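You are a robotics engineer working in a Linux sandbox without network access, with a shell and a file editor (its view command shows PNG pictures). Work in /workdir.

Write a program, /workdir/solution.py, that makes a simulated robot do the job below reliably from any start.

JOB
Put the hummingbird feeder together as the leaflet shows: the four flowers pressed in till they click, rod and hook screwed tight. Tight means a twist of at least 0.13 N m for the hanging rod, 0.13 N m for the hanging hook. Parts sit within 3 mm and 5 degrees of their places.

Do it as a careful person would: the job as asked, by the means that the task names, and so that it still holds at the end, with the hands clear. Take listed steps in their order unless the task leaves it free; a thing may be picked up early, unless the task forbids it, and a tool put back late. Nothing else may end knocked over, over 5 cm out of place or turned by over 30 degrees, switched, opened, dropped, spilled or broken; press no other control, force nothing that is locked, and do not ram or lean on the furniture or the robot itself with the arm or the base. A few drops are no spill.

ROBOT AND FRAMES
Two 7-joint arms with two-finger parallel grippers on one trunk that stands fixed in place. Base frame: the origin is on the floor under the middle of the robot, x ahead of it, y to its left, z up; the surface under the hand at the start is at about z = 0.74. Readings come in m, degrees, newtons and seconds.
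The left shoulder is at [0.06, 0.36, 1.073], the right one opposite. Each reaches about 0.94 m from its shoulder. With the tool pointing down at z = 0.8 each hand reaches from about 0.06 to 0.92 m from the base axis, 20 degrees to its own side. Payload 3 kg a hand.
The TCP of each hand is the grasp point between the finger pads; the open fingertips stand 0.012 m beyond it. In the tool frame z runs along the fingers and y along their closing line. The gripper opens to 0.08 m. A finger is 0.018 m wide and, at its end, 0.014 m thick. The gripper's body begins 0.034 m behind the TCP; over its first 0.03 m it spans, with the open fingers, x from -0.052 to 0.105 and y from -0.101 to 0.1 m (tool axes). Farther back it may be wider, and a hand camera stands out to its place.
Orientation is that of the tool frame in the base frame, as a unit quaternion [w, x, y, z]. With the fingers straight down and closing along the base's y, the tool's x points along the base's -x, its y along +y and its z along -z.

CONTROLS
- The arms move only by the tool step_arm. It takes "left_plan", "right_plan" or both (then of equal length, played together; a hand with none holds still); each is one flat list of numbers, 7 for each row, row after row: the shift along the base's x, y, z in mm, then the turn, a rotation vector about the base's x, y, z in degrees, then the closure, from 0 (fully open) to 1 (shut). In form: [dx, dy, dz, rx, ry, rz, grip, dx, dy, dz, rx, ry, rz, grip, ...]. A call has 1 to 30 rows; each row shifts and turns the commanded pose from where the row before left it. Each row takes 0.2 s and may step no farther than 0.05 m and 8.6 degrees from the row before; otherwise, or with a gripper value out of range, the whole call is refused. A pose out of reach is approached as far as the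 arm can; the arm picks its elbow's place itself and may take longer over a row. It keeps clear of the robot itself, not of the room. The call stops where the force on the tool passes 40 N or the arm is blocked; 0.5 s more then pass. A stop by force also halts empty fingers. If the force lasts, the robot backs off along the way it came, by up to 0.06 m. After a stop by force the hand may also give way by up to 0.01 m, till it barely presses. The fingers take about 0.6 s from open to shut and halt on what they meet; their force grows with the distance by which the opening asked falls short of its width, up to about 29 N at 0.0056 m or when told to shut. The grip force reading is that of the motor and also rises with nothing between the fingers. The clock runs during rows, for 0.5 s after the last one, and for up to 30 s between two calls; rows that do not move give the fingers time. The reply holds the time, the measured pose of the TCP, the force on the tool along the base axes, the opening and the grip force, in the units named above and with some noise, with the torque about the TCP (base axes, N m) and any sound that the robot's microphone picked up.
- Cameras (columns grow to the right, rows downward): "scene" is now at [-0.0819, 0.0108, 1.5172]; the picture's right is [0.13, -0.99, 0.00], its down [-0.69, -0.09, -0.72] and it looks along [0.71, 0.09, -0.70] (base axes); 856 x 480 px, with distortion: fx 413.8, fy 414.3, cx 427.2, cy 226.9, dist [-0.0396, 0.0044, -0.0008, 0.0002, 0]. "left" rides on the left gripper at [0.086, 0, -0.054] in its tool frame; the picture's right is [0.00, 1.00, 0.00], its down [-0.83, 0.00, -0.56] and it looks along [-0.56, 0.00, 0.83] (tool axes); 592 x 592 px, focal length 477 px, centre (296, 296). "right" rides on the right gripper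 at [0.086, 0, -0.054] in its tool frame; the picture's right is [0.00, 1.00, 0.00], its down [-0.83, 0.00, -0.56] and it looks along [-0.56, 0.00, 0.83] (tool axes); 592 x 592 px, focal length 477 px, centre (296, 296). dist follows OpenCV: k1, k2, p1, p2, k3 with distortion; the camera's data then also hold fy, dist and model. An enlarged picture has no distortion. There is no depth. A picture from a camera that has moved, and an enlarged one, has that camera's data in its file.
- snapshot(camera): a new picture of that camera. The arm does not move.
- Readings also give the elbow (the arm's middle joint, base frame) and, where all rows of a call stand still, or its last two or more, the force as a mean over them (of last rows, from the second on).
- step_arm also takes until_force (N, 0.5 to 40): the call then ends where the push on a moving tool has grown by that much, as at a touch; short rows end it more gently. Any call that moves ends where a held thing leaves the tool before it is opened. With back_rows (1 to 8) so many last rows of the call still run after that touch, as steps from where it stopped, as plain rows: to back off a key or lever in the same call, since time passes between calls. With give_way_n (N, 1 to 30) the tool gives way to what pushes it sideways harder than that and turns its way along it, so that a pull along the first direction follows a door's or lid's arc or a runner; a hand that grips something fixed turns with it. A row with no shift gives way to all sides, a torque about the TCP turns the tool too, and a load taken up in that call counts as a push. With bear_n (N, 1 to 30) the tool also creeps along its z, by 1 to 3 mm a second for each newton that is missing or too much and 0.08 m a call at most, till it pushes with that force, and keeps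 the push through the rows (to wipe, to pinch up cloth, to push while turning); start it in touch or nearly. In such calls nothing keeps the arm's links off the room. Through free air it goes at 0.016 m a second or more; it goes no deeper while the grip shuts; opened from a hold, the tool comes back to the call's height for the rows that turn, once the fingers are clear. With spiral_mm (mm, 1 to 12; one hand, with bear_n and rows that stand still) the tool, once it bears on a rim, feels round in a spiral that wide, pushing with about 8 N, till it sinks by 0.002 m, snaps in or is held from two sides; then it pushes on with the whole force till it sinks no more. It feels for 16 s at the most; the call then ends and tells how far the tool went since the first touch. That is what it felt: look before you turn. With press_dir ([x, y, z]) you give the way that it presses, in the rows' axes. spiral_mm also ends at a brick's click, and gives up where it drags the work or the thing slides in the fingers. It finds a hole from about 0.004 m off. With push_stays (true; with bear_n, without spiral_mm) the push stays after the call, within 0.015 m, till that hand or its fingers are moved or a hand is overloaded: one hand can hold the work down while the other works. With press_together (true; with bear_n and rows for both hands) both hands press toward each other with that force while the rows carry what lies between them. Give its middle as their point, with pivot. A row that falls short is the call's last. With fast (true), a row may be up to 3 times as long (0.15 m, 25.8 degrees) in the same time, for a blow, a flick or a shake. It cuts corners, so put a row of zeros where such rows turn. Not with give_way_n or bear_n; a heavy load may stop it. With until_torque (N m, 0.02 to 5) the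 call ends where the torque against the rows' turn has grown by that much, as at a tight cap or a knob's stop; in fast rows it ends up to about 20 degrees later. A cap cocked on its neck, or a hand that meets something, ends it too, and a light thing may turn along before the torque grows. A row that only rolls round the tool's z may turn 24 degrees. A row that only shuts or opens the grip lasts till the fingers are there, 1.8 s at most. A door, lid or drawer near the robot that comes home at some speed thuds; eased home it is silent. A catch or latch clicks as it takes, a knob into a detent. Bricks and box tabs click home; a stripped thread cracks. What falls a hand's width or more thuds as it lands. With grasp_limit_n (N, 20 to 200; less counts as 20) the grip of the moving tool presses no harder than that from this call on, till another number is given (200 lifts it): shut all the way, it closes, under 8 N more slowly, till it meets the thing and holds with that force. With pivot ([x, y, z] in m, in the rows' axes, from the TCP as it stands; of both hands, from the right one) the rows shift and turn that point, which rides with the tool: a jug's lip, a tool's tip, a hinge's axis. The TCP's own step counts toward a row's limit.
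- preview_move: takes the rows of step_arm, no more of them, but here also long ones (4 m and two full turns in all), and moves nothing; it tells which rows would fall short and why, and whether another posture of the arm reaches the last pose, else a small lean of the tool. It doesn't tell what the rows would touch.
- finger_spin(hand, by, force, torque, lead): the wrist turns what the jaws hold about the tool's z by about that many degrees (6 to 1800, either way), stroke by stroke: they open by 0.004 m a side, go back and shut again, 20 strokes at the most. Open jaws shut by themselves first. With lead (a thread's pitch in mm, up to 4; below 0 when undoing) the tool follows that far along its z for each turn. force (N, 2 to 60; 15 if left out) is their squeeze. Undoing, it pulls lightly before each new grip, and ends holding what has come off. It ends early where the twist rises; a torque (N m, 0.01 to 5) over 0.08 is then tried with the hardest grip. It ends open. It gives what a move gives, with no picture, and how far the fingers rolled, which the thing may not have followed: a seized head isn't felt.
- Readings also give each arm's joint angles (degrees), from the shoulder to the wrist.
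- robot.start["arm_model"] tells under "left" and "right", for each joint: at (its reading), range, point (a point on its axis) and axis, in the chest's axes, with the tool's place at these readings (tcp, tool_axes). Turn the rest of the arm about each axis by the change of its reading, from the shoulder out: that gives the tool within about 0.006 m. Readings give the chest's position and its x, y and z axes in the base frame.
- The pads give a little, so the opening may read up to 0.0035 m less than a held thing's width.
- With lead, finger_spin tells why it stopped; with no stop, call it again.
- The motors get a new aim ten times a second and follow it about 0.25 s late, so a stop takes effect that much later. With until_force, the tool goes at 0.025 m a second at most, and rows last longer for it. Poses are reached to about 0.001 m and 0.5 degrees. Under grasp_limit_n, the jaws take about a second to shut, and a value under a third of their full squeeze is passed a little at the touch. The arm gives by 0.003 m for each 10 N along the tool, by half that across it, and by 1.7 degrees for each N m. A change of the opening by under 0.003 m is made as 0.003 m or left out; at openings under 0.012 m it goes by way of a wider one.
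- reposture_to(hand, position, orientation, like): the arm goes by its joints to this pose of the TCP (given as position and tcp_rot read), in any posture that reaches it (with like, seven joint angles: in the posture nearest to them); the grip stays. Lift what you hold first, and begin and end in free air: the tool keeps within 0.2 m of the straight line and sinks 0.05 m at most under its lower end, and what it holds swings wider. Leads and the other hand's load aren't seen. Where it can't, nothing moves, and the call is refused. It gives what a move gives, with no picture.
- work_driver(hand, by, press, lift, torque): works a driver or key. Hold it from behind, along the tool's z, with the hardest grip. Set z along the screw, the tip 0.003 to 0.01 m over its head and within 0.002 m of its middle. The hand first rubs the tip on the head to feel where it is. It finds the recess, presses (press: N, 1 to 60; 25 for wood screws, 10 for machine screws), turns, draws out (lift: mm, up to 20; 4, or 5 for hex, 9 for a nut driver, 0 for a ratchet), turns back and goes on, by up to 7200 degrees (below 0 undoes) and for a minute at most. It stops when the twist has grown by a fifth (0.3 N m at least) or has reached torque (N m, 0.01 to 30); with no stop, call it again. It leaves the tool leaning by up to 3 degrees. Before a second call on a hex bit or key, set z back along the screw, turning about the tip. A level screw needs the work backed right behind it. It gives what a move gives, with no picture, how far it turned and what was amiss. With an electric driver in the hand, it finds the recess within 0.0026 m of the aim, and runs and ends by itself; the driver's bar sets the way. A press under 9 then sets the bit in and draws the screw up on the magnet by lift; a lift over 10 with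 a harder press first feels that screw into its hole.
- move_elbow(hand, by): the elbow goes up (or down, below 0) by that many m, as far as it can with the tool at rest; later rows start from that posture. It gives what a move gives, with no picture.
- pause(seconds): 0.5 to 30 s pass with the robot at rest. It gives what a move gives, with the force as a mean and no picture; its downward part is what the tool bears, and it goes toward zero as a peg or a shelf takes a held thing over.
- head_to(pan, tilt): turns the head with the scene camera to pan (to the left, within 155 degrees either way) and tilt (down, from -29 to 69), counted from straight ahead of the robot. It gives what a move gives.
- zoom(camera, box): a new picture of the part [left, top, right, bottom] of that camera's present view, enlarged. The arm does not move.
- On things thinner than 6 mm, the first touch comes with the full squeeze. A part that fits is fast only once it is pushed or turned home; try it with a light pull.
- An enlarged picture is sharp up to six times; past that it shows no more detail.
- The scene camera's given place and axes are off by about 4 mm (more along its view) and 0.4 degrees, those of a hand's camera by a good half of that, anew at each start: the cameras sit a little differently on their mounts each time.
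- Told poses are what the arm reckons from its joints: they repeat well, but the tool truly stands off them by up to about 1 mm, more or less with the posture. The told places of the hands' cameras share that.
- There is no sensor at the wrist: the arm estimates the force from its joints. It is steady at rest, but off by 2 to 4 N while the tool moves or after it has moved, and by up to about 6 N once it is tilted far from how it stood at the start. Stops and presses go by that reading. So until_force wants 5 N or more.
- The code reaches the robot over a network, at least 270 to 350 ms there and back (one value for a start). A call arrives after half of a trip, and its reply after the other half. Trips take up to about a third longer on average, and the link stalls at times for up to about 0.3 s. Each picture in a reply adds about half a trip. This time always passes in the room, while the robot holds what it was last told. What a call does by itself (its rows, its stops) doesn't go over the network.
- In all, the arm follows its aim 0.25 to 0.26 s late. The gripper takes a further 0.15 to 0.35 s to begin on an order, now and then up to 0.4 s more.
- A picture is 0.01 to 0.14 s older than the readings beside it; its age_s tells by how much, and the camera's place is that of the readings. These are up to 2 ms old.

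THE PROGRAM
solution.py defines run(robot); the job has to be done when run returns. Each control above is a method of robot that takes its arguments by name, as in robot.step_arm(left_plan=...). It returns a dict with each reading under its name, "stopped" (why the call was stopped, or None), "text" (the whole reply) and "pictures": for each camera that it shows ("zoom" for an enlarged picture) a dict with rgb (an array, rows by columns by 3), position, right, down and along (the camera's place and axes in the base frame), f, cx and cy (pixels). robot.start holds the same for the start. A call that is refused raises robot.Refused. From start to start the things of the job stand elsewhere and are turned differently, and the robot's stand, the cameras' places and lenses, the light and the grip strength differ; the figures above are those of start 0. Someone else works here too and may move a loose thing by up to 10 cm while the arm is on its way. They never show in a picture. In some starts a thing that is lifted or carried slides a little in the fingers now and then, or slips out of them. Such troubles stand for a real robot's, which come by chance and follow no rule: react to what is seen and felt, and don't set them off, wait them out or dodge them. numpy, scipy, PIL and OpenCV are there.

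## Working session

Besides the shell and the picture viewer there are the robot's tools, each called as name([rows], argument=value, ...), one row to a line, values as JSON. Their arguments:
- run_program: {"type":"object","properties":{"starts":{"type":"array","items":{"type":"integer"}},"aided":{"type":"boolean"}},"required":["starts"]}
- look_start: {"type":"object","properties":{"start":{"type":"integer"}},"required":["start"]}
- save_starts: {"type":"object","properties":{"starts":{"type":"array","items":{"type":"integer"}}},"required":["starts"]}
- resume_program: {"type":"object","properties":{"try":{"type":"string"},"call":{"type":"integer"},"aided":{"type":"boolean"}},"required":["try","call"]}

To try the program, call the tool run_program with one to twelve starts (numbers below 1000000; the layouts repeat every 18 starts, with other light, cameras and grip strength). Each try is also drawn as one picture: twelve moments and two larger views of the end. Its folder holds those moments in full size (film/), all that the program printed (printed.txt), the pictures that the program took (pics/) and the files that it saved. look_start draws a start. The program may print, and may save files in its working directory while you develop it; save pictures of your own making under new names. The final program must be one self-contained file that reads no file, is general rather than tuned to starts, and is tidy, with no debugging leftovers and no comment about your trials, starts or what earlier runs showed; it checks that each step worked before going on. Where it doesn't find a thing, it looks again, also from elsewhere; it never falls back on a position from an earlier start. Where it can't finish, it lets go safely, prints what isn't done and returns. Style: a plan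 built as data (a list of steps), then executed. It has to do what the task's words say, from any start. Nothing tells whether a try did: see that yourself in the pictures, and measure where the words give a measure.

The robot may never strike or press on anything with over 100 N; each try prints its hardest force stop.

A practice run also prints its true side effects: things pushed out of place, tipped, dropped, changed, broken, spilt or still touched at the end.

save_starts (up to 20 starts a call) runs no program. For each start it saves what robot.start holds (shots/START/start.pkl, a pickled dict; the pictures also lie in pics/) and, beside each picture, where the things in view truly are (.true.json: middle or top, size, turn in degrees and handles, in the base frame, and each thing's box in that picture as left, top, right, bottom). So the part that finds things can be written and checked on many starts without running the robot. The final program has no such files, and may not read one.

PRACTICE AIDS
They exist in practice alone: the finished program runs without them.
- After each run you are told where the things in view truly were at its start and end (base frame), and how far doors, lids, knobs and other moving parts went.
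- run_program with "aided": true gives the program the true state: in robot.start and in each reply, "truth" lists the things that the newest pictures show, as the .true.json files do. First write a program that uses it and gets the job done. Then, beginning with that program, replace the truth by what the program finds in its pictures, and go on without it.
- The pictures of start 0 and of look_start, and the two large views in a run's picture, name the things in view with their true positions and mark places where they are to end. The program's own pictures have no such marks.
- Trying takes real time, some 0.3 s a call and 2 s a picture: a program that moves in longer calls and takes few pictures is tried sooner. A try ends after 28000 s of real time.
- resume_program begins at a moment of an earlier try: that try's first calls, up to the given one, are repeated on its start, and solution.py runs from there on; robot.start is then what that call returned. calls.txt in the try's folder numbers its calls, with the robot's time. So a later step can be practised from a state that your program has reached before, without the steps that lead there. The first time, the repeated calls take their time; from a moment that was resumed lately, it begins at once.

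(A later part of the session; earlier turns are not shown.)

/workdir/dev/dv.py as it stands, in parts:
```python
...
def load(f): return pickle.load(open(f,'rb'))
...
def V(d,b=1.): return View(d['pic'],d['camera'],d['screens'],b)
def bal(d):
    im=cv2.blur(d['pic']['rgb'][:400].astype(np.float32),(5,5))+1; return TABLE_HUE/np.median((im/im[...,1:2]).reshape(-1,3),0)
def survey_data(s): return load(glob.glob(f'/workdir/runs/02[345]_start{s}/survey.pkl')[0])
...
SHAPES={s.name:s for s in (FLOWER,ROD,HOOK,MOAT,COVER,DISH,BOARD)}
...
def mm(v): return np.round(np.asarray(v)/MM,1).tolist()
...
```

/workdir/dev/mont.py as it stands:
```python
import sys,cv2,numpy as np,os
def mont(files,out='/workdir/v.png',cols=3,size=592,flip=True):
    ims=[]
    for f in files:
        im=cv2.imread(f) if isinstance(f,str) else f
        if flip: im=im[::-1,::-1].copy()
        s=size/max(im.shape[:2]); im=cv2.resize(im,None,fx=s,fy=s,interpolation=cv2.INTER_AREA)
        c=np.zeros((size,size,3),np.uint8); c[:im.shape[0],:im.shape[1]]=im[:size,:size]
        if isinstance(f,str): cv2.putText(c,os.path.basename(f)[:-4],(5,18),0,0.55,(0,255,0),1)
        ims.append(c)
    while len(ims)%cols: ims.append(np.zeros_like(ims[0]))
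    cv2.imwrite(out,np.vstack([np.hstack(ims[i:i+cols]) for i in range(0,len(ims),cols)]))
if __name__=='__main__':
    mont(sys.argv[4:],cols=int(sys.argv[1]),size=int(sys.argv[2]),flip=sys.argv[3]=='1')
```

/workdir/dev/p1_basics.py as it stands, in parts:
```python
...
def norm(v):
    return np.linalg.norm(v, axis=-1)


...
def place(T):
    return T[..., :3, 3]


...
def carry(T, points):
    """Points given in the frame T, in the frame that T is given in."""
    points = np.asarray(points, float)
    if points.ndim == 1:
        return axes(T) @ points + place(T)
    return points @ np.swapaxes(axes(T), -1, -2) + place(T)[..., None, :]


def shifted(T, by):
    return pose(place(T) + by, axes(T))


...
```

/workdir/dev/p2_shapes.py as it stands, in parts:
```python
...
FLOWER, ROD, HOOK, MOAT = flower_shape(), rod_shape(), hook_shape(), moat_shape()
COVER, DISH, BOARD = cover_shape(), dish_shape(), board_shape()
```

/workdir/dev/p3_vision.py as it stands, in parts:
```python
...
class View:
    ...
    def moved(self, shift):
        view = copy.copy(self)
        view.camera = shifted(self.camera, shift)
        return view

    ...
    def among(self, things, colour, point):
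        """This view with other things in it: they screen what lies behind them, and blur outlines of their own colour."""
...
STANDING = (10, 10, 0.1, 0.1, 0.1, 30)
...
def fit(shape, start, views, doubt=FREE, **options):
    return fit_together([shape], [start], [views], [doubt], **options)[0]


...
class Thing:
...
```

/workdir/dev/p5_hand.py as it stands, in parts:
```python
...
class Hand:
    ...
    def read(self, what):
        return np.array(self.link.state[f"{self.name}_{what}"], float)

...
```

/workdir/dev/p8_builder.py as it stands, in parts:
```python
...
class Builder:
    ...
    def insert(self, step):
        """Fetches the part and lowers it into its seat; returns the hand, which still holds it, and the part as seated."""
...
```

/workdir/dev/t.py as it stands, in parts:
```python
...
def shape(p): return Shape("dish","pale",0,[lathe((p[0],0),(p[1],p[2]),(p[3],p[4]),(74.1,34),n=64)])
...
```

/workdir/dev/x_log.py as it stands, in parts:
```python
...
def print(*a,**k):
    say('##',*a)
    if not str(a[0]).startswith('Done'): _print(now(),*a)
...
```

```bash
cd /workdir; for r in 013 014 015; do echo "#### $r"; awk '/^def run/,0' runs/${r}_start1/solution.py | grep -E "bear_n|finger_spin|for " | cut -c1-200;  sed 's/clock.*position/pos/; s/ | opening.*finger_force: [0-9.]*//; s/pos: [^|]*|//' runs/${r}_start1/printed.txt | cut -c1-170 | head -22; done
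```

```text
#### 013
    for th in (.05,.1,.15,.2):
        for sp in (24,6):
    for i in range(22):
        rep=r.rows([(0*X,-UP*2.5)]*4+[STILL]*3,bear_n=15); print(i,r.read('force'),r.read('wrist_torque'),r.read('joint angles')[6],place(r.pose),rep['text'].count('heard'),yaws(L))
[ 34.9  35.6   9.6  82.5  -6.5  62.5 -54.4]
free 0.05 24 None [-0.1   0.1  -0.05] 36.0
free 0.05 6 stopped in row 2 (right hand): the torque grew by the amount asked; the commanded pose is now the measured one [-0.04  0.09  0.07] -51.5
free 0.1 24 stopped in row 2 (right hand): the torque grew by the amount asked; the commanded pose is now the measured one [-0.14  0.02  0.07] -47.1
free 0.1 6 None [-0.18 -0.11  0.11] 36.6
free 0.15 24 None [0.02 0.02 0.07] 36.9
free 0.15 6 stopped in row 9 (right hand): the torque grew by the amount asked; the commanded pose is now the measured one [0.05 0.07 0.07] -15.1
free 0.2 24 None [-0.16 -0.01  0.12] 37.1
free 0.2 6 None [0.01 0.07 0.04] 37.0
rod [0.5894 0.1213 0.7924] [0.0013 0.0003 1.    ] 0.68
[(' rod', [0.59, 0.121, 0.857], 149.0), ('dish', [0.59, 0.121, 0.772], 35.0), ('over', [0.59, 0.121, 0.78], 19.0)]
grip  force: [0.3, -1.1, 2.3] | wrist_torque: [-0.04, 0.18, -0.03]
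SAVED F clock 535.3
0 [-0.2 -0.3 14. ] [-0.11  0.23  0.04] -44.2 [0.5906 0.1215 0.8897] 0 [(' rod', [0.59, 0.121, 0.857], 138.0), ('dish', [0.59, 0.121, 0.772], 35.0), ('over', [0.591, 0.121
1 [-1.6 -3.1 16.1] [0.   0.23 0.14] -35.0 [0.5909 0.1216 0.8894] 0 [(' rod', [0.591, 0.121, 0.857], 128.0), ('dish', [0.591, 0.121, 0.772], 35.0), ('over', [0.591, 0.121,
2 [-1.3 -2.1 15.1] [-0.09  0.05 -0.03] -25.8 [0.5911 0.1217 0.8893] 0 [(' rod', [0.591, 0.121, 0.857], 117.0), ('dish', [0.591, 0.121, 0.772], 35.0), ('over', [0.591, 0.1
3 [-1.1 -2.1 15.4] [ 0.22  0.41 -0.06] -16.2 [0.5913 0.1218 0.8891] 0 [(' rod', [0.591, 0.122, 0.857], 107.0), ('dish', [0.591, 0.122, 0.772], 35.0), ('over', [0.591, 0.1
4 [ 0.5 -0.3 14.3] [-0.06  0.3   0.2 ] -7.2 [0.5914 0.1219 0.8888] 0 [(' rod', [0.591, 0.122, 0.857], 97.0), ('dish', [0.591, 0.122, 0.772], 35.0), ('over', [0.591, 0.122
5 [-0.6 -0.9 15.8] [-0.12  0.08 -0.01] 2.2 [0.5916 0.122  0.8888] 0 [(' rod', [0.591, 0.122, 0.857], 86.0), ('dish', [0.591, 0.122, 0.772], 35.0), ('over', [0.591, 0.122,
6 [-0.2  1.3 14.7] [-0.13 -0.12 -0.01] 11.6 [0.5917 0.1219 0.8887] 0 [(' rod', [0.591, 0.122, 0.857], 76.0), ('dish', [0.591, 0.122, 0.772], 35.0), ('over', [0.591, 0.122
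7 [-0.3  0.6 15. ] [-0.03 -0.04  0.06] 20.7 [0.5917 0.1217 0.8886] 0 [(' rod', [0.591, 0.122, 0.857], 66.0), ('dish', [0.591, 0.122, 0.772], 35.0), ('over', [0.591, 0.122
8 [-0.1  0.8 14.8] [-0.21 -0.01 -0.03] 29.7 [0.5918 0.1217 0.8885] 0 [(' rod', [0.591, 0.122, 0.857], 57.0), ('dish', [0.591, 0.122, 0.772], 35.0), ('over', [0.591, 0.122
#### 014
    for bear in (6,12,20,30):
        for th in (.2,.25,.3,.4,.5,.7,1.):
            rep=r.rows([STILL]*5+[(0*X,-UP*2.)]*8,bear_n=bear,until_torque=th); print(th,(rep['stopped'] or '')[:40],r.read('force'),r.read('wrist_torque')[2],r.read('joint angles')[6],place(r.pose)[2
rod [0.5924 0.1231 0.7919] [-0.0006 -0.0003  1.    ] 0.58
bear 6 -18.8
0.2  [-1.4 -0.6  8.8] 0.07 -4.2 0.8869 [] 291.0
rod [0.5935 0.1232 0.7919] [-0.0009 -0.0004  1.    ] 0.61
bear 12 -18.1
0.2 stopped in row 13 (right hand): the torq [0.1 0.7 3.4] -0.07 -4.4 0.8867 [] 291.0
0.25 stopped in row 9 (right hand): the torqu [0.3 1.  2.7] 0.15 1.1 0.8868 [] 291.0
0.3  [ 3.5  0.4 11. ] 0.28 15.6 0.8868 [] 291.0
rod [0.5983 0.1262 0.7919] [-0.0005 -0.0004  1.    ] 0.63
bear 20 -17.6
0.2 stopped in row 12 (right hand): the torq [0.  0.  3.5] 0.05 -7.0 0.8869 [] 289.0
0.25 stopped in row 9 (right hand): the torqu [-0.7  0.1  2. ] -0.02 -2.7 0.8867 [] 289.0
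0.3 stopped in row 9 (right hand): the torqu [0.1 0.2 2.3] -0.06 2.7 0.8866 [] 288.0
0.4 stopped in row 10 (right hand): the torq [1.7 0.  1.7] 0.07 9.7 0.8869 [] 288.0
0.5  [ 0.8 -1.3 19.8] 0.31 24.0 0.8868 [] 287.0
rod [0.6082 0.1357 0.792 ] [ 0.0001 -0.0009  1.    ] 0.58
bear 30 -16.9
0.2 stopped in row 7 (right hand): the torqu [ 0.  -0.7  3.7] -0.02 -16.4 0.8871 [] 288.0
0.25 stopped in row 8 (right hand): the torqu [-1.3 -1.7  4.6] -0.11 -14.6 0.8868 [] 286.0
0.3 stopped in row 8 (right hand): the torqu [-0.4 -1.7  4.2] 0.13 -12.0 0.8868 [] 286.0
0.4  [ 1.1  0.4 30.3] 0.25 2.3 0.8868 [] 284.0
#### 015
    P('bear',l.rows([STILL]*4,bear_n=28,push_stays=True,press_dir=[0,0,-1]),l)
    for i in range(24):
        rep=r.step(0*X,-UP*2.); h=[x for x in rep['text'].split('\n') if 'heard' in x]; a=r.read('wrist_torque')[2]
        for k in range(3): L.call('pause',seconds=1); tq.append(r.read('wrist_torque')[2])
rod [0.6145 0.1447 0.7919] [-0.001  -0.0006  1.    ] 0.34
touch  force: [-0.7, 0.5, -2.2] | wrist_torque: [-0.39, 0.19, -0.06] | stopped in row 1 (left hand): the force on the tool changed by as much as was asked; the commanded 
bear  force: [-6.9, 0.0, 27.4] | wrist_torque: [-0.26, 0.2, 0.01]
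0 0.11 [np.float64(0.06), np.float64(0.03), np.float64(0.02)] [-3.  -0.2 28.1] -50.7 0.0195 [] ([(' rod', [0.615, 0.146, 0.858], -157.0), ('dish', [0.615, 0.144, 0.773], 
1 0.16 [np.float64(0.12), np.float64(0.09), np.float64(0.08)] [-1.1 -0.1 27.3] -49.0 0.0195 [] ([(' rod', [0.614, 0.147, 0.858], -159.0), ('dish', [0.614, 0.144, 0.773], 
2 0.36 [np.float64(0.32), np.float64(0.3), np.float64(0.29)] [-0.4 -0.1 27.1] -47.2 0.0195 [] ([(' rod', [0.614, 0.147, 0.858], -161.0), ('dish', [0.614, 0.144, 0.773], -
3 0.16 [np.float64(0.11), np.float64(0.08), np.float64(0.07)] [-0.2  0.  27.1] -45.4 0.0195 [] ([(' rod', [0.614, 0.147, 0.858], -162.0), ('dish', [0.613, 0.144, 0.773], 
4 0.14 [np.float64(0.08), np.float64(0.07), np.float64(0.04)] [ 0.8  0.6 26.7] -43.6 0.0195 [] ([(' rod', [0.614, 0.147, 0.858], -164.0), ('dish', [0.613, 0.145, 0.773], 
5 0.27 [np.float64(0.22), np.float64(0.19), np.float64(0.16)] [ 1.2  0.4 26.5] -41.8 0.0195 [] ([(' rod', [0.614, 0.147, 0.858], -166.0), ('dish', [0.613, 0.145, 0.773], 
6 0.22 [np.float64(0.15), np.float64(0.1), np.float64(0.08)] [ 1.9  0.3 26.3] -39.8 0.0195 [] ([(' rod', [0.614, 0.147, 0.858], -168.0), ('dish', [0.613, 0.145, 0.773], -
7 0.28 [np.float64(0.19), np.float64(0.16), np.float64(0.13)] [ 1.7  0.7 28.4] -37.9 0.0195 [] ([(' rod', [0.614, 0.147, 0.858], -169.0), ('dish', [0.613, 0.145, 0.773], 
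8 0.34 [np.float64(0.27), np.float64(0.23), np.float64(0.2)] [ 1.9  0.2 28.3] -36.0 0.0195 [] ([(' rod', [0.614, 0.148, 0.858], -171.0), ('dish', [0.613, 0.145, 0.773], -
9 0.47 [np.float64(0.38), np.float64(0.34), np.float64(0.32)] [ 2.   0.1 28.5] -34.2 0.0195 [] ([(' rod', [0.613, 0.147, 0.858], -172.0), ('dish', [0.613, 0.145, 0.773], 
10 0.47 [np.float64(0.4), np.float64(0.36), np.float64(0.32)] [ 2.6  0.2 28.1] -32.4 0.0198 [] ([(' rod', [0.613, 0.148, 0.858], -174.0), ('dish', [0.613, 0.145, 0.773], 
11 0.27 [np.float64(0.19), np.float64(0.15), np.float64(0.12)] [ 2.5  0.2 28.2] -30.4 0.0198 [] ([(' rod', [0.613, 0.147, 0.858], -175.0), ('dish', [0.613, 0.145, 0.773],
12 0.38 [np.float64(0.31), np.float64(0.27), np.float64(0.23)] [ 3.2 -0.1 28. ] -28.9 0.0198 [] ([(' rod', [0.614, 0.147, 0.858], -177.0), ('dish', [0.613, 0.145, 0.773],
13 0.46 [np.float64(0.39), np.float64(0.36), np.float64(0.32)] [ 3.3 -0.2 28. ] -26.8 0.0198 [] ([(' rod', [0.614, 0.148, 0.858], -178.0), ('dish', [0.613, 0.145, 0.774],
14 0.6 [np.float64(0.51), np.float64(0.46), np.float64(0.44)] [ 3.6 -0.4 28.1] -25.2 0.0198 [] ([(' rod', [0.614, 0.147, 0.858], -180.0), ('dish', [0.613, 0.145, 0.773], 
15 0.22 [np.float64(0.15), np.float64(0.12), np.float64(0.1)] [ 3.  -0.6 28.3] -23.0 0.0195 [] ([(' rod', [0.613, 0.147, 0.858], 180.0), ('dish', [0.613, 0.145, 0.773], -
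16 0.36 [np.float64(0.32), np.float64(0.27), np.float64(0.25)] [ 3.7 -0.3 28.7] -6.0 0.0198 [] ([(' rod', [0.613, 0.147, 0.858], 179.0), ('dish', [0.613, 0.145, 0.773], -
17 0.24 [np.float64(0.22), np.float64(0.23), np.float64(0.22)] [ 3.3 -0.4 28.8] -6.0 0.0198 [] ([(' rod', [0.614, 0.147, 0.858], 179.0), ('dish', [0.613, 0.145, 0.773], -
18 0.22 [np.float64(0.22), np.float64(0.22), np.float64(0.22)] [ 3.2 -0.4 28.8] -5.9 0.0198 [] ([(' rod', [0.614, 0.147, 0.858], 179.0), ('dish', [0.613, 0.145, 0.773], -
```

```bash
cd /workdir; grep -B9 -A3 -E "^press in flower" runs/027_start7/printed.txt | grep -v -E "meeting|TRUTH|add " | sed 's/; the commanded.*F/ F/' | cut -c1-230; grep -n "~" runs/027_start7/printed.txt | grep -v "changed by as much" | cut -c1-250 | head; grep -E "compare flower|insert" runs/027_start7/printed.txt | cut -c1-200
```

```text
Done: press in flower 2
[ 122  193.1] ===== 4 press in flower 3
[ 122  193.1]  pickup  -> left mount hold0 cost 1.6 [761.9, 40.3, 744.7] t1.7 h129
[ 123  196.2]   park right
[ 124  199.2]    travel right -> [449.3, -450.5, 1020.3] t0 az-180 q[-9, -22, -4, 150, -2, 52, -12]
[ 125  201.8]  travel left -> [763.6, 47.0, 821.3] t8 az68 q[17, 59, 8, 65, 2, 56, -91]
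[ 126  201.8]  sight left flower 0.11 moved(tool) [0.7, 0.1, 0.8] 1.7deg [762.5, 40.6, 743.8] t2.8 h127
press in flower 3: the flower is not where it should be
[ 126  201.8] recover 
[ 126  201.8] survey 
[ 128  206.4]   travel left -> [601.1, 53.5, 1114.8] t0 az130 q[24, 11, 6, 97, -1, 71, -20]
--
Done: press in flower 3
[ 170  268.9] ===== 5 press in flower 4
[ 170  268.9]  pickup  -> left mount hold0 cost 1.7 [762.3, 39.4, 744.6] t1.7 h-51
[ 171  271.5]   park right
[ 172  274.9]    travel right -> [449.6, -450.8, 1020.3] t0 az180 q[-9, -22, -4, 150, -2, 52, -12]
[ 173  278.1]  travel left -> [757.0, 46.0, 821.8] t10 az113 q[19, 53, 6, 77, 2, 42, -46]
[ 174  278.1]  sight left flower 0.14 moved(tool) [1.0, -0.1, 0.7] 2.3deg [761.5, 40.5, 743.7] t2.1 h-51
press in flower 4: the flower is not where it should be
[ 174  278.1] recover 
[ 174  278.1] survey 
[ 176  282.7]   travel left -> [601.6, 52.7, 1114.7] t0 az130 q[24, 12, 7, 97, -1, 71, -20]
--
[ 233  355.5]    ~ step_arm right {'until_force': 6} stops so far: 3, the hardest at 47 N | stopped in row 1 (right hand): the force on the tool changed by as much as was asked F [-0.9, -0.3, 0.3] at [507.3, 165.4, 818.1]
[ 236  356.9]  compare flower 0.55 0.54 part [504.8, 164.2, 792.5] t0.9 h-62 by [0.3, 0.1, 0.1] base [557.2, 169.8, 768.1] t0.3 h-174 by [1.9, 0.6, 0.1]
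[ 239  362.1]    ~ step_arm right {'until_force': 6} stops so far: 4, the hardest at 52 N | stopped in row 1 (right hand): the force on the tool passed its limit at 52 N (the readings are from after the stop) F [-1.1, -0.3, 1.8] a
[ 240  363.4]    ~ step_arm right {'until_force': 6} stops so far: 4, the hardest at 52 N | stopped in row 1 (right hand): the force on the tool changed by as much as was asked F [-0.4, -0.5, -1.0] at [508.5, 167.2, 818.0]
[ 243  364.8]  compare flower 0.56 0.52 part [504.8, 165.3, 792.7] t1.2 h-61 by [-0.3, -0.5, -0.0] base [558.5, 171.3, 768.3] t0.3 h-175 by [1.3, 1.4, 0.2]
[ 246  370.0]    ~ step_arm right {'until_force': 6} stops so far: 5, the hardest at 52 N | stopped in row 1 (right hand): the force on the tool passed its limit at 49 N (the readings are from after the stop) F [-2.1, -1.3, 3.1] a
[ 247  371.3]    ~ step_arm right {'until_force': 6} stops so far: 5, the hardest at 52 N | stopped in row 1 (right hand): the force on the tool changed by as much as was asked F [-0.5, -0.4, -0.1] at [509.2, 168.7, 818.1]
[ 250  372.7]  compare flower 0.59 0.55 part [504.6, 168.0, 792.5] t1.7 h-62 by [0.0, 0.7, -0.0] base [558.5, 172.0, 768.1] t0.3 h-175 by [-0.2, 0.7, 0.1]
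[ 252  376.6]    ~ step_arm right {} stops so far: 6, the hardest at 52 N | stopped in row 3 (right hand): the force on the tool passed its limit at 40 N (the readings are from after the stop) F [-0.5, -0.2, 3.4] at [508.2, 168.6,
press in flower 4: the right hand met something on its way
[ 252  376.6] recover 
[ 253  378.3]  put_down right
[ 255  382.6]   travel right -> [554.6, -19.1, 785.2] t3 az42 q[19, 37, 15, 113, -13, 34, -180]
60:[  93  141.5]    ~ step_arm right {'until_force': 6} heard: snap F [-1.7, -1.2, 2.1] at [560.7, 115.8, 799.6]
158:[ 211  332.6]    ~ step_arm right {'until_force': 6} stops so far: 1, the hardest at 46 N | stopped in row 1 (right hand): the force on the tool passed its limit at 46 N (the readings are from after the stop); the commanded F [-1.1, -1.2, 2.4] at
164:[ 225  346.6]    ~ step_arm right {'until_force': 6} stops so far: 2, the hardest at 47 N | stopped in row 1 (right hand): the force on the tool passed its limit at 47 N (the readings are from after the stop); the commanded F [-1.6, 0.1, 3.9] at 
167:[ 232  354.3]    ~ step_arm right {'until_force': 6} stops so far: 3, the hardest at 47 N | stopped in row 1 (right hand): the force on the tool passed its limit at 46 N (the readings are from after the stop); the commanded F [-2.3, -2.5, 4.1] at
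170:[ 239  362.1]    ~ step_arm right {'until_force': 6} stops so far: 4, the hardest at 52 N | stopped in row 1 (right hand): the force on the tool passed its limit at 52 N (the readings are from after the stop); the commanded F [-1.1, -0.3, 1.8] at
173:[ 246  370.0]    ~ step_arm right {'until_force': 6} stops so far: 5, the hardest at 52 N | stopped in row 1 (right hand): the force on the tool passed its limit at 49 N (the readings are from after the stop); the commanded F [-2.1, -1.3, 3.1] at
176:[ 252  376.6]    ~ step_arm right {} stops so far: 6, the hardest at 52 N | stopped in row 3 (right hand): the force on the tool passed its limit at 40 N (the readings are from after the stop); the commanded F [-0.5, -0.2, 3.4] at [508.2, 168.6, 
709:[1340 2238.3]     ~ step_arm right {} stops so far: 7, the hardest at 52 N | stopped in row 9 (right hand): the force on the tool passed its limit at 40 N (the readings are from after the stop); the commanded F [-0.3, -0.4, 1.2] at [496.5, 158.8,
[  64   96.4] insert  -> load [555.1, 165.7, 768.5] t0.7 h-1 seat [554.7, 166.7, 768.0] t0.0 h-1
[  87  133.0]  compare flower 0.88 0.84 part [554.9, 115.6, 793.2] t0.9 h-178 by [-0.4, 0.0, 0.4] base [555.0, 167.5, 768.2] t0.4 h6 by [0.7, -0.6, 0.2]
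[  91  137.1]  compare flower 0.90 0.87 part [560.9, 115.5, 793.3] t0.4 h-178 by [-0.0, -0.3, 0.1] base [554.8, 167.3, 768.3] t0.5 h6 by [-0.2, -0.3, 0.2]
[  93  141.5] insert  -> load [560.7, 116.1, 769.9] t0.2 h-178 seat [560.6, 115.7, 769.9] t0.0 h-178
[ 115  181.6]  compare flower 0.81 0.89 part [503.4, 160.6, 793.3] t1.0 h22 by [-0.2, -0.9, 0.6] base [555.2, 167.4, 768.6] t0.3 h7 by [0.4, 0.0, 0.5]
[ 117  186.1] insert  -> load [503.7, 161.9, 770.9] t0.2 h21 seat [503.6, 161.5, 769.9] t0.0 h21
[ 158  252.1]  compare flower 0.70 0.77 part [548.8, 216.0, 791.9] t3.4 h-12 by [-0.8, -1.4, -0.1] base [554.4, 167.6, 769.0] t0.1 h6 by [-1.0, 1.7, 0.9]
[ 162  256.1]  compare flower 0.93 0.78 part [549.2, 218.7, 791.2] t1.0 h6 by [0.4, 0.3, -0.0] base [554.5, 167.4, 768.8] t0.1 h6 by [0.0, -0.1, 0.8]
[ 165  261.9] insert  -> load [548.7, 219.1, 771.2] t0.4 h4 seat [548.5, 219.0, 769.9] t0.0 h4
[ 204  323.3]  compare flower 0.60 0.53 part [504.0, 159.1, 792.4] t1.1 h-66 by [0.3, -0.2, -0.0] base [553.9, 168.6, 768.1] t0.4 h-173 by [-1.1, 2.2, 0.0]
[ 208  327.4]  compare flower 0.57 0.53 part [502.0, 162.6, 792.8] t0.5 h-66 by [-0.2, -0.2, -0.1] base [554.0, 168.3, 768.5] t0.3 h-173 by [0.1, -0.1, 0.5]
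[ 215  335.2]  compare flower 0.30 0.51 part [498.9, 162.9, 794.1] t2.2 h-66 by [-2.7, 0.4, 1.4] base [554.7, 168.4, 768.7] t0.2 h-174 by [0.7, -0.0, 0.7]
[ 218  335.2]  compare flower 0.64 0.52 part [497.9, 161.5, 796.2] t10.3 h-62 by [1.1, -1.7, 0.2] base [554.6, 168.9, 768.5] t0.3 h-173 by [-0.1, 0.6, 0.4]
[ 222  341.4]  compare flower 0.61 0.51 part [502.3, 163.0, 796.8] t1.2 h-60 by [-0.0, -0.3, 0.0] base [554.3, 168.9, 768.3] t0.3 h-173 by [-0.1, 0.1, 0.3]
[ 229  349.2]  compare flower 0.61 0.53 part [501.9, 163.8, 792.7] t1.7 h-62 by [0.0, 0.7, -0.0] base [555.2, 169.2, 768.3] t0.3 h-174 by [0.7, 0.3, 0.3]
[ 236  356.9]  compare flower 0.55 0.54 part [504.8, 164.2, 792.5] t0.9 h-62 by [0.3, 0.1, 0.1] base [557.2, 169.8, 768.1] t0.3 h-174 by [1.9, 0.6, 0.1]
[ 243  364.8]  compare flower 0.56 0.52 part [504.8, 165.3, 792.7] t1.2 h-61 by [-0.3, -0.5, -0.0] base [558.5, 171.3, 768.3] t0.3 h-175 by [1.3, 1.4, 0.2]
[ 250  372.7]  compare flower 0.59 0.55 part [504.6, 168.0, 792.5] t1.7 h-62 by [0.0, 0.7, -0.0] base [558.5, 172.0, 768.1] t0.3 h-175 by [-0.2, 0.7, 0.1]
[ 286  430.8]  compare flower 0.84 0.68 part [612.1, 177.0, 792.2] t1.4 h80 by [0.4, 0.4, -0.2] base [559.2, 171.1, 768.5] t0.1 h5 by [-1.0, 0.3, 0.5]
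[ 289  436.7] insert  -> load [611.8, 175.2, 769.2] t0.2 h81 seat [611.1, 175.4, 769.9] t0.0 h81
[ 315  482.8] insert  -> load [561.1, 172.8, 798.9] t0.3 h104 seat [560.8, 171.7, 792.0] t0.0 h104
```

```bash
cd /workdir; grep -E "add flower|add board|sight left flower|sight right flower" runs/027_start7/printed.txt | cut -c1-150 | head -24; ls runs/027_start7/pics | sed -n '1,40p' | grep -v json | tr '\n' ' '; python3 - <<'E'
import sys; sys.path.insert(0,'dev')
from mont import mont
import glob
mont([glob.glob('runs/027_start7/v0126*')[0],glob.glob('runs/027_start7/v0174*')[0]]+sorted(glob.glob('runs/027_start7/pics/*zoom.png'))[2:12],out='/tmp/m.png',cols=4,size=400)
E
```

```text
[  12   16.5]  add board -> [735.0, -85.5, 740.0] t0.0 h-90
[  16   16.5]  add flower -> [833.1, -194.3, 745.1] t1.6 h59
[  18   16.5]  add flower -> [761.9, 40.3, 744.7] t1.7 h129
[  20   16.5]  add flower -> [731.4, -210.3, 744.3] t1.5 h-89
[  22   16.5]  add flower -> [639.6, -41.0, 745.3] t0.9 h147
[  74  112.5]  sight right flower 0.97 moved(tool) [-1.1, 0.2, 2.7] 0.9deg [639.9, -40.6, 742.5] t0.2 h147
[  80  122.2]  sight right flower 0.92 moved(tool) [-0.9, -0.0, 1.8] 0.8deg [640.5, -40.5, 789.9] t0.9 h146
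[ 103  160.6]  sight right flower 0.87 moved(tool) [-0.3, 0.9, 2.3] 1.5deg [731.7, -209.5, 742.0] t0.1 h-89
[ 109  170.5]  sight right flower 0.87 moved(tool) [-1.6, -0.0, 1.6] 0.4deg [732.2, -210.3, 789.4] t0.3 h-89
[ 126  201.8]  sight left flower 0.11 moved(tool) [0.7, 0.1, 0.8] 1.7deg [762.5, 40.6, 743.8] t2.8 h127
[ 132  211.1]  add board -> [735.4, -87.1, 740.0] t0.0 h-90
[ 136  211.1]  add flower -> [833.2, -195.1, 745.5] t1.6 h-1
[ 138  211.1]  add flower -> [762.3, 39.4, 744.6] t1.7 h-51
[ 145  227.3]  sight right flower 0.93 moved(tool) [1.6, -2.0, 3.6] 1.4deg [835.9, -194.5, 742.3] t0.3 h-1
[ 151  237.0]  sight right flower 0.90 moved(tool) [-1.2, -0.1, 1.7] 0.4deg [834.7, -193.5, 789.7] t0.4 h-2
[ 174  278.1]  sight left flower 0.14 moved(tool) [1.0, -0.1, 0.7] 2.3deg [761.5, 40.5, 743.7] t2.1 h-51
[ 180  286.7]  add board -> [735.4, -86.9, 740.0] t0.0 h-90
[ 184  286.7]  add flower -> [762.5, 40.1, 743.8] t1.7 h-171
[ 192  302.9]  sight right flower 0.98 moved(tool) [-1.3, -0.3, 2.9] 1.1deg [763.3, 41.7, 741.2] t0.7 h-172
[ 198  312.4]  sight right flower 0.87 moved(tool) [-0.5, 0.0, 0.7] 0.4deg [763.2, 41.8, 789.9] t0.7 h-173
[ 216  335.2]  sight right flower 0.92 moved(tool) [-0.6, -0.3, -1.9] 10.8deg [496.8, 163.2, 796.0] t11.7 h-66
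[ 263  397.6]  add board -> [734.9, -86.5, 740.0] t0.0 h-90
[ 267  397.6]  add flower -> [553.4, -19.8, 745.3] t1.0 h13
[ 274  412.9]  sight left flower 0.94 moved(tool) [0.3, -0.7, 3.8] 1.0deg [553.3, -19.0, 741.5] t0.6 h13
000_left.png 000_right.png 000_scene.png 001_left.png 002_right.png 006_left.png 007_right.png 008_left.png 009_right.png 013_left.png 014_right.png 015_zoom.png 016_zoom.png 018_zoom.png 019_zoom.png 020_zoom.png 021_zoom.png 022_zoom.png 023_zoom.png 024_zoom.png 
```

View /tmp/m.png

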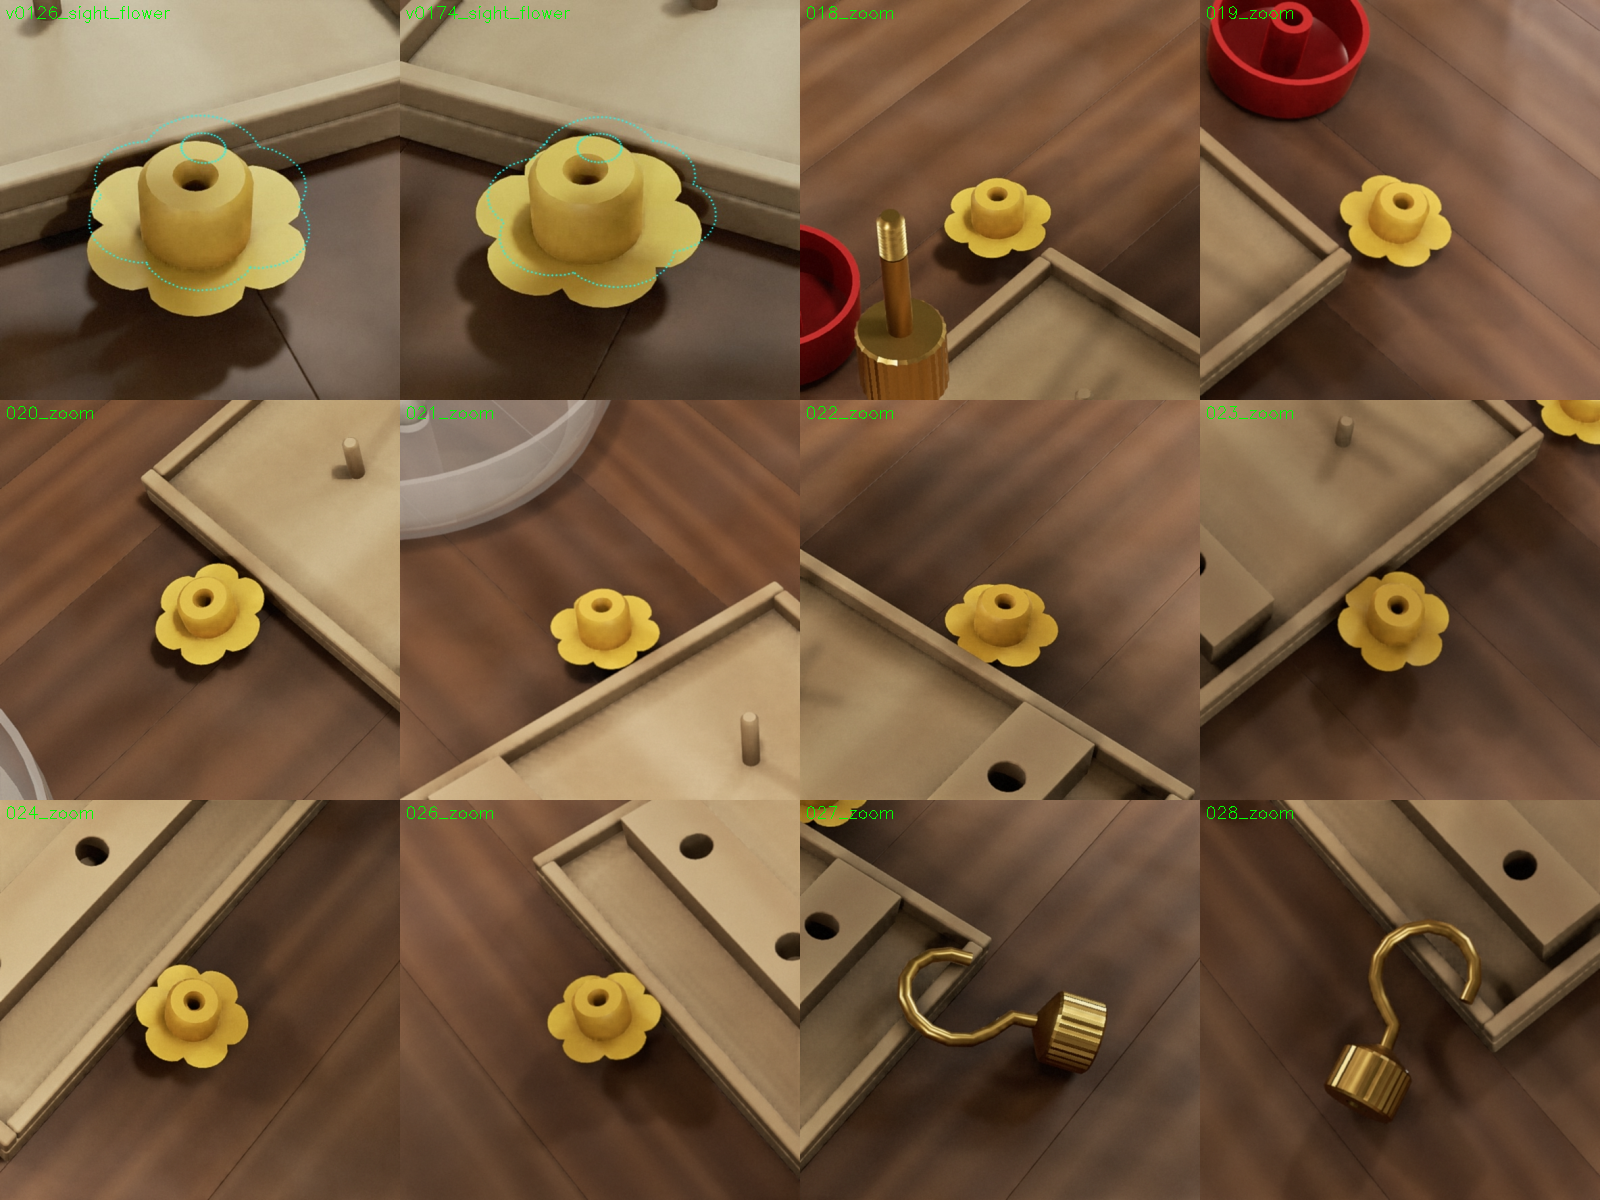

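```bash
cd /workdir; export OMP_NUM_THREADS=1 OPENBLAS_NUM_THREADS=1; cat > dev/t3.py <<'E'
exec(open('/workdir/dev/dv.py').read())
import json
for s in map(int,sys.argv[1:]):
    SS=survey_data(s); b=[bal(w) for w in SS[0]['wide']]; S=SS[0]; W=[V(w,k) for w,k in zip(S['wide'],b)]
    things=[Thing(SHAPES[n],T) for n,T in load(f'dev/world{s}.pkl')[0]]; out=f'{s:2d}'
    tb=[t for f in glob.glob(f'shots/{s}/pics/*true.json') for t in (lambda j:j if isinstance(j,list) else next(v for v in j.values() if isinstance(v,list)))(json.load(open(f))) if 'board' in t['name']][0]
    for slack in (0,3,6):
        f=fit(BOARD,things[0].pose,W,STANDING,reaches=(5,3,2,1.5,1.5),slack=slack or 1.5)
        off=[(a.eye-v.eye)*(slack>0) for a,v in zip(f.views,W)]; eb=np.r_[place(f.pose)[:2]-tb.get('centre',tb.get('middle'))[:2],0]; E=[]
        for t in things[3:]:
            if t.shape is not FLOWER: continue
            tr,zz=min(S['zooms'],key=lambda z:norm(z[0]['centre']-t.middle))
            Z=[V(z,k).moved(o).among([x for x in things if x is not t],'yellow',t.middle) for z,k,o in zip(zz,b,off)]
            T=fit(t.shape,shifted(t.pose,np.mean(off,0)),Z).pose; c=carry(T,t.shape.corners); E.append((c.min(0)+c.max(0))/2-tr['centre']-eb)
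        out+=f' | {f.score:.2f} b{mm(eb[:2])} rel {mm(np.median(E,0))}'
    print(out,flush=True)
E
(python3 dev/t3.py 0 1 2 3 4 5 6 7 8 > /tmp/a.txt 2>&1 &  python3 dev/t3.py 9 10 11 12 13 14 15 16 17 > /tmp/b.txt 2>&1; wait); cat /tmp/a.txt /tmp/b.txt | tail -20
```

```text
 1 | 0.60 b[-3.1, 0.1] rel [1.3, 0.4, 0.7] | 0.63 b[-3.4, -0.1] rel [1.3, 0.4, 0.7] | 0.65 b[-3.7, -0.2] rel [1.6, 0.3, -0.2]
 2 | 0.55 b[-0.7, 1.2] rel [-0.4, -1.4, 3.8] | 0.57 b[-1.1, 0.6] rel [-0.1, -0.6, 2.7] | 0.63 b[-1.7, -0.8] rel [0.3, 0.5, 1.5]
 3 | 0.64 b[-2.0, 1.0] rel [0.2, -0.9, 1.1] | 0.68 b[-2.5, 0.8] rel [0.1, -1.1, 1.2] | 0.71 b[-3.0, 0.6] rel [0.6, -0.9, -0.4]
 4 | 0.68 b[-1.9, 0.2] rel [-0.4, 0.2, 2.3] | 0.70 b[-2.1, 0.1] rel [-0.3, -0.3, 2.1] | 0.70 b[-2.3, 0.1] rel [-0.1, -0.4, 1.6]
 5 | 0.64 b[-1.3, -0.9] rel [0.4, -0.4, 1.3] | 0.65 b[-1.5, -0.9] rel [0.3, 0.0, 1.3] | 0.66 b[-1.7, -0.7] rel [0.6, 0.3, 0.3]
 6 | 0.76 b[-1.2, -0.2] rel [-1.0, -0.0, 2.4] | 0.77 b[-1.5, -0.2] rel [-1.2, -0.3, 1.3] | 0.77 b[-1.7, -0.2] rel [-1.1, -0.4, 1.0]
Traceback (most recent call last):
  File "/workdir/dev/t3.py", line 6, in <module>
    tb=[t for f in glob.glob(f'shots/{s}/pics/*true.json') for t in (lambda j:j if isinstance(j,list) else next(v for v in j.values() if isinstance(v,list)))(json.load(open(f))) if 'board' in t['name']][0]
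       ~~~~~~~~~~~~~~~~~~~~~~~~~~~~~~~~~~~~~~~~~~~~~~~~~~~~~~~~~~~~~~~~~~~~~~~~~~~~~~~~~~~~~~~~~~~~~~~~~~~~~~~~~~~~~~~~~~~~~~~~~~~~~~~~~~~~~~~~~~~~~~~~~~~~~~~~~~~~~~~~~~~~~~~~~~~~~~~~~~~~~~~~~~~~~~~~~~~^^^
IndexError: list index out of range
 9 | 0.63 b[-1.3, -0.1] rel [0.8, -0.5, 3.4] | 0.65 b[-1.5, -0.1] rel [0.8, 0.0, 2.8] | 0.65 b[-1.7, -0.1] rel [1.0, 0.1, 2.2]
10 | 0.60 b[-0.5, -0.7] rel [0.3, -0.2, 4.3] | 0.62 b[-0.8, -1.0] rel [0.4, -0.4, 3.2] | 0.64 b[-1.0, -1.3] rel [0.7, -0.3, 2.2]
11 | 0.63 b[-0.4, 0.4] rel [-0.3, 0.4, 3.5] | 0.67 b[-0.8, 0.1] rel [-0.3, 0.6, 2.6] | 0.69 b[-1.2, 0.1] rel [0.1, 0.8, 1.3]
12 | 0.61 b[0.5, 0.9] rel [-0.8, -1.3, 4.4] | 0.61 b[0.3, 0.8] rel [-0.8, -1.3, 3.8] | 0.62 b[0.2, 0.7] rel [-0.6, -1.2, 3.2]
13 | 0.57 b[-1.5, 0.4] rel [-0.9, 0.4, 4.9] | 0.59 b[-1.8, 0.2] rel [-0.6, 0.7, 3.6] | 0.60 b[-2.2, -0.2] rel [-0.3, 1.0, 2.6]
14 | 0.63 b[0.9, 1.5] rel [-1.2, -0.7, 3.3] | 0.65 b[0.5, 1.2] rel [-1.0, -0.5, 2.9] | 0.66 b[0.1, 1.1] rel [-0.6, -0.4, 2.3]
15 | 0.58 b[-0.7, 0.6] rel [-0.3, 0.3, 3.8] | 0.61 b[-1.1, 0.9] rel [-0.7, 0.6, 3.5] | 0.63 b[-1.6, 0.7] rel [-0.3, 0.7, 1.9]
16 | 0.69 b[0.1, -0.9] rel [0.4, -0.2, 3.8] | 0.71 b[-0.1, -1.1] rel [0.6, -0.2, 2.5] | 0.71 b[-0.3, -1.2] rel [0.9, -0.2, 1.5]
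17 | 0.62 b[-0.3, -1.0] rel [-0.7, 0.8, 3.2] | 0.66 b[-0.7, -0.9] rel [-0.6, 0.7, 2.0] | 0.66 b[-1.0, -0.7] rel [-0.4, 0.6, 1.2]
```

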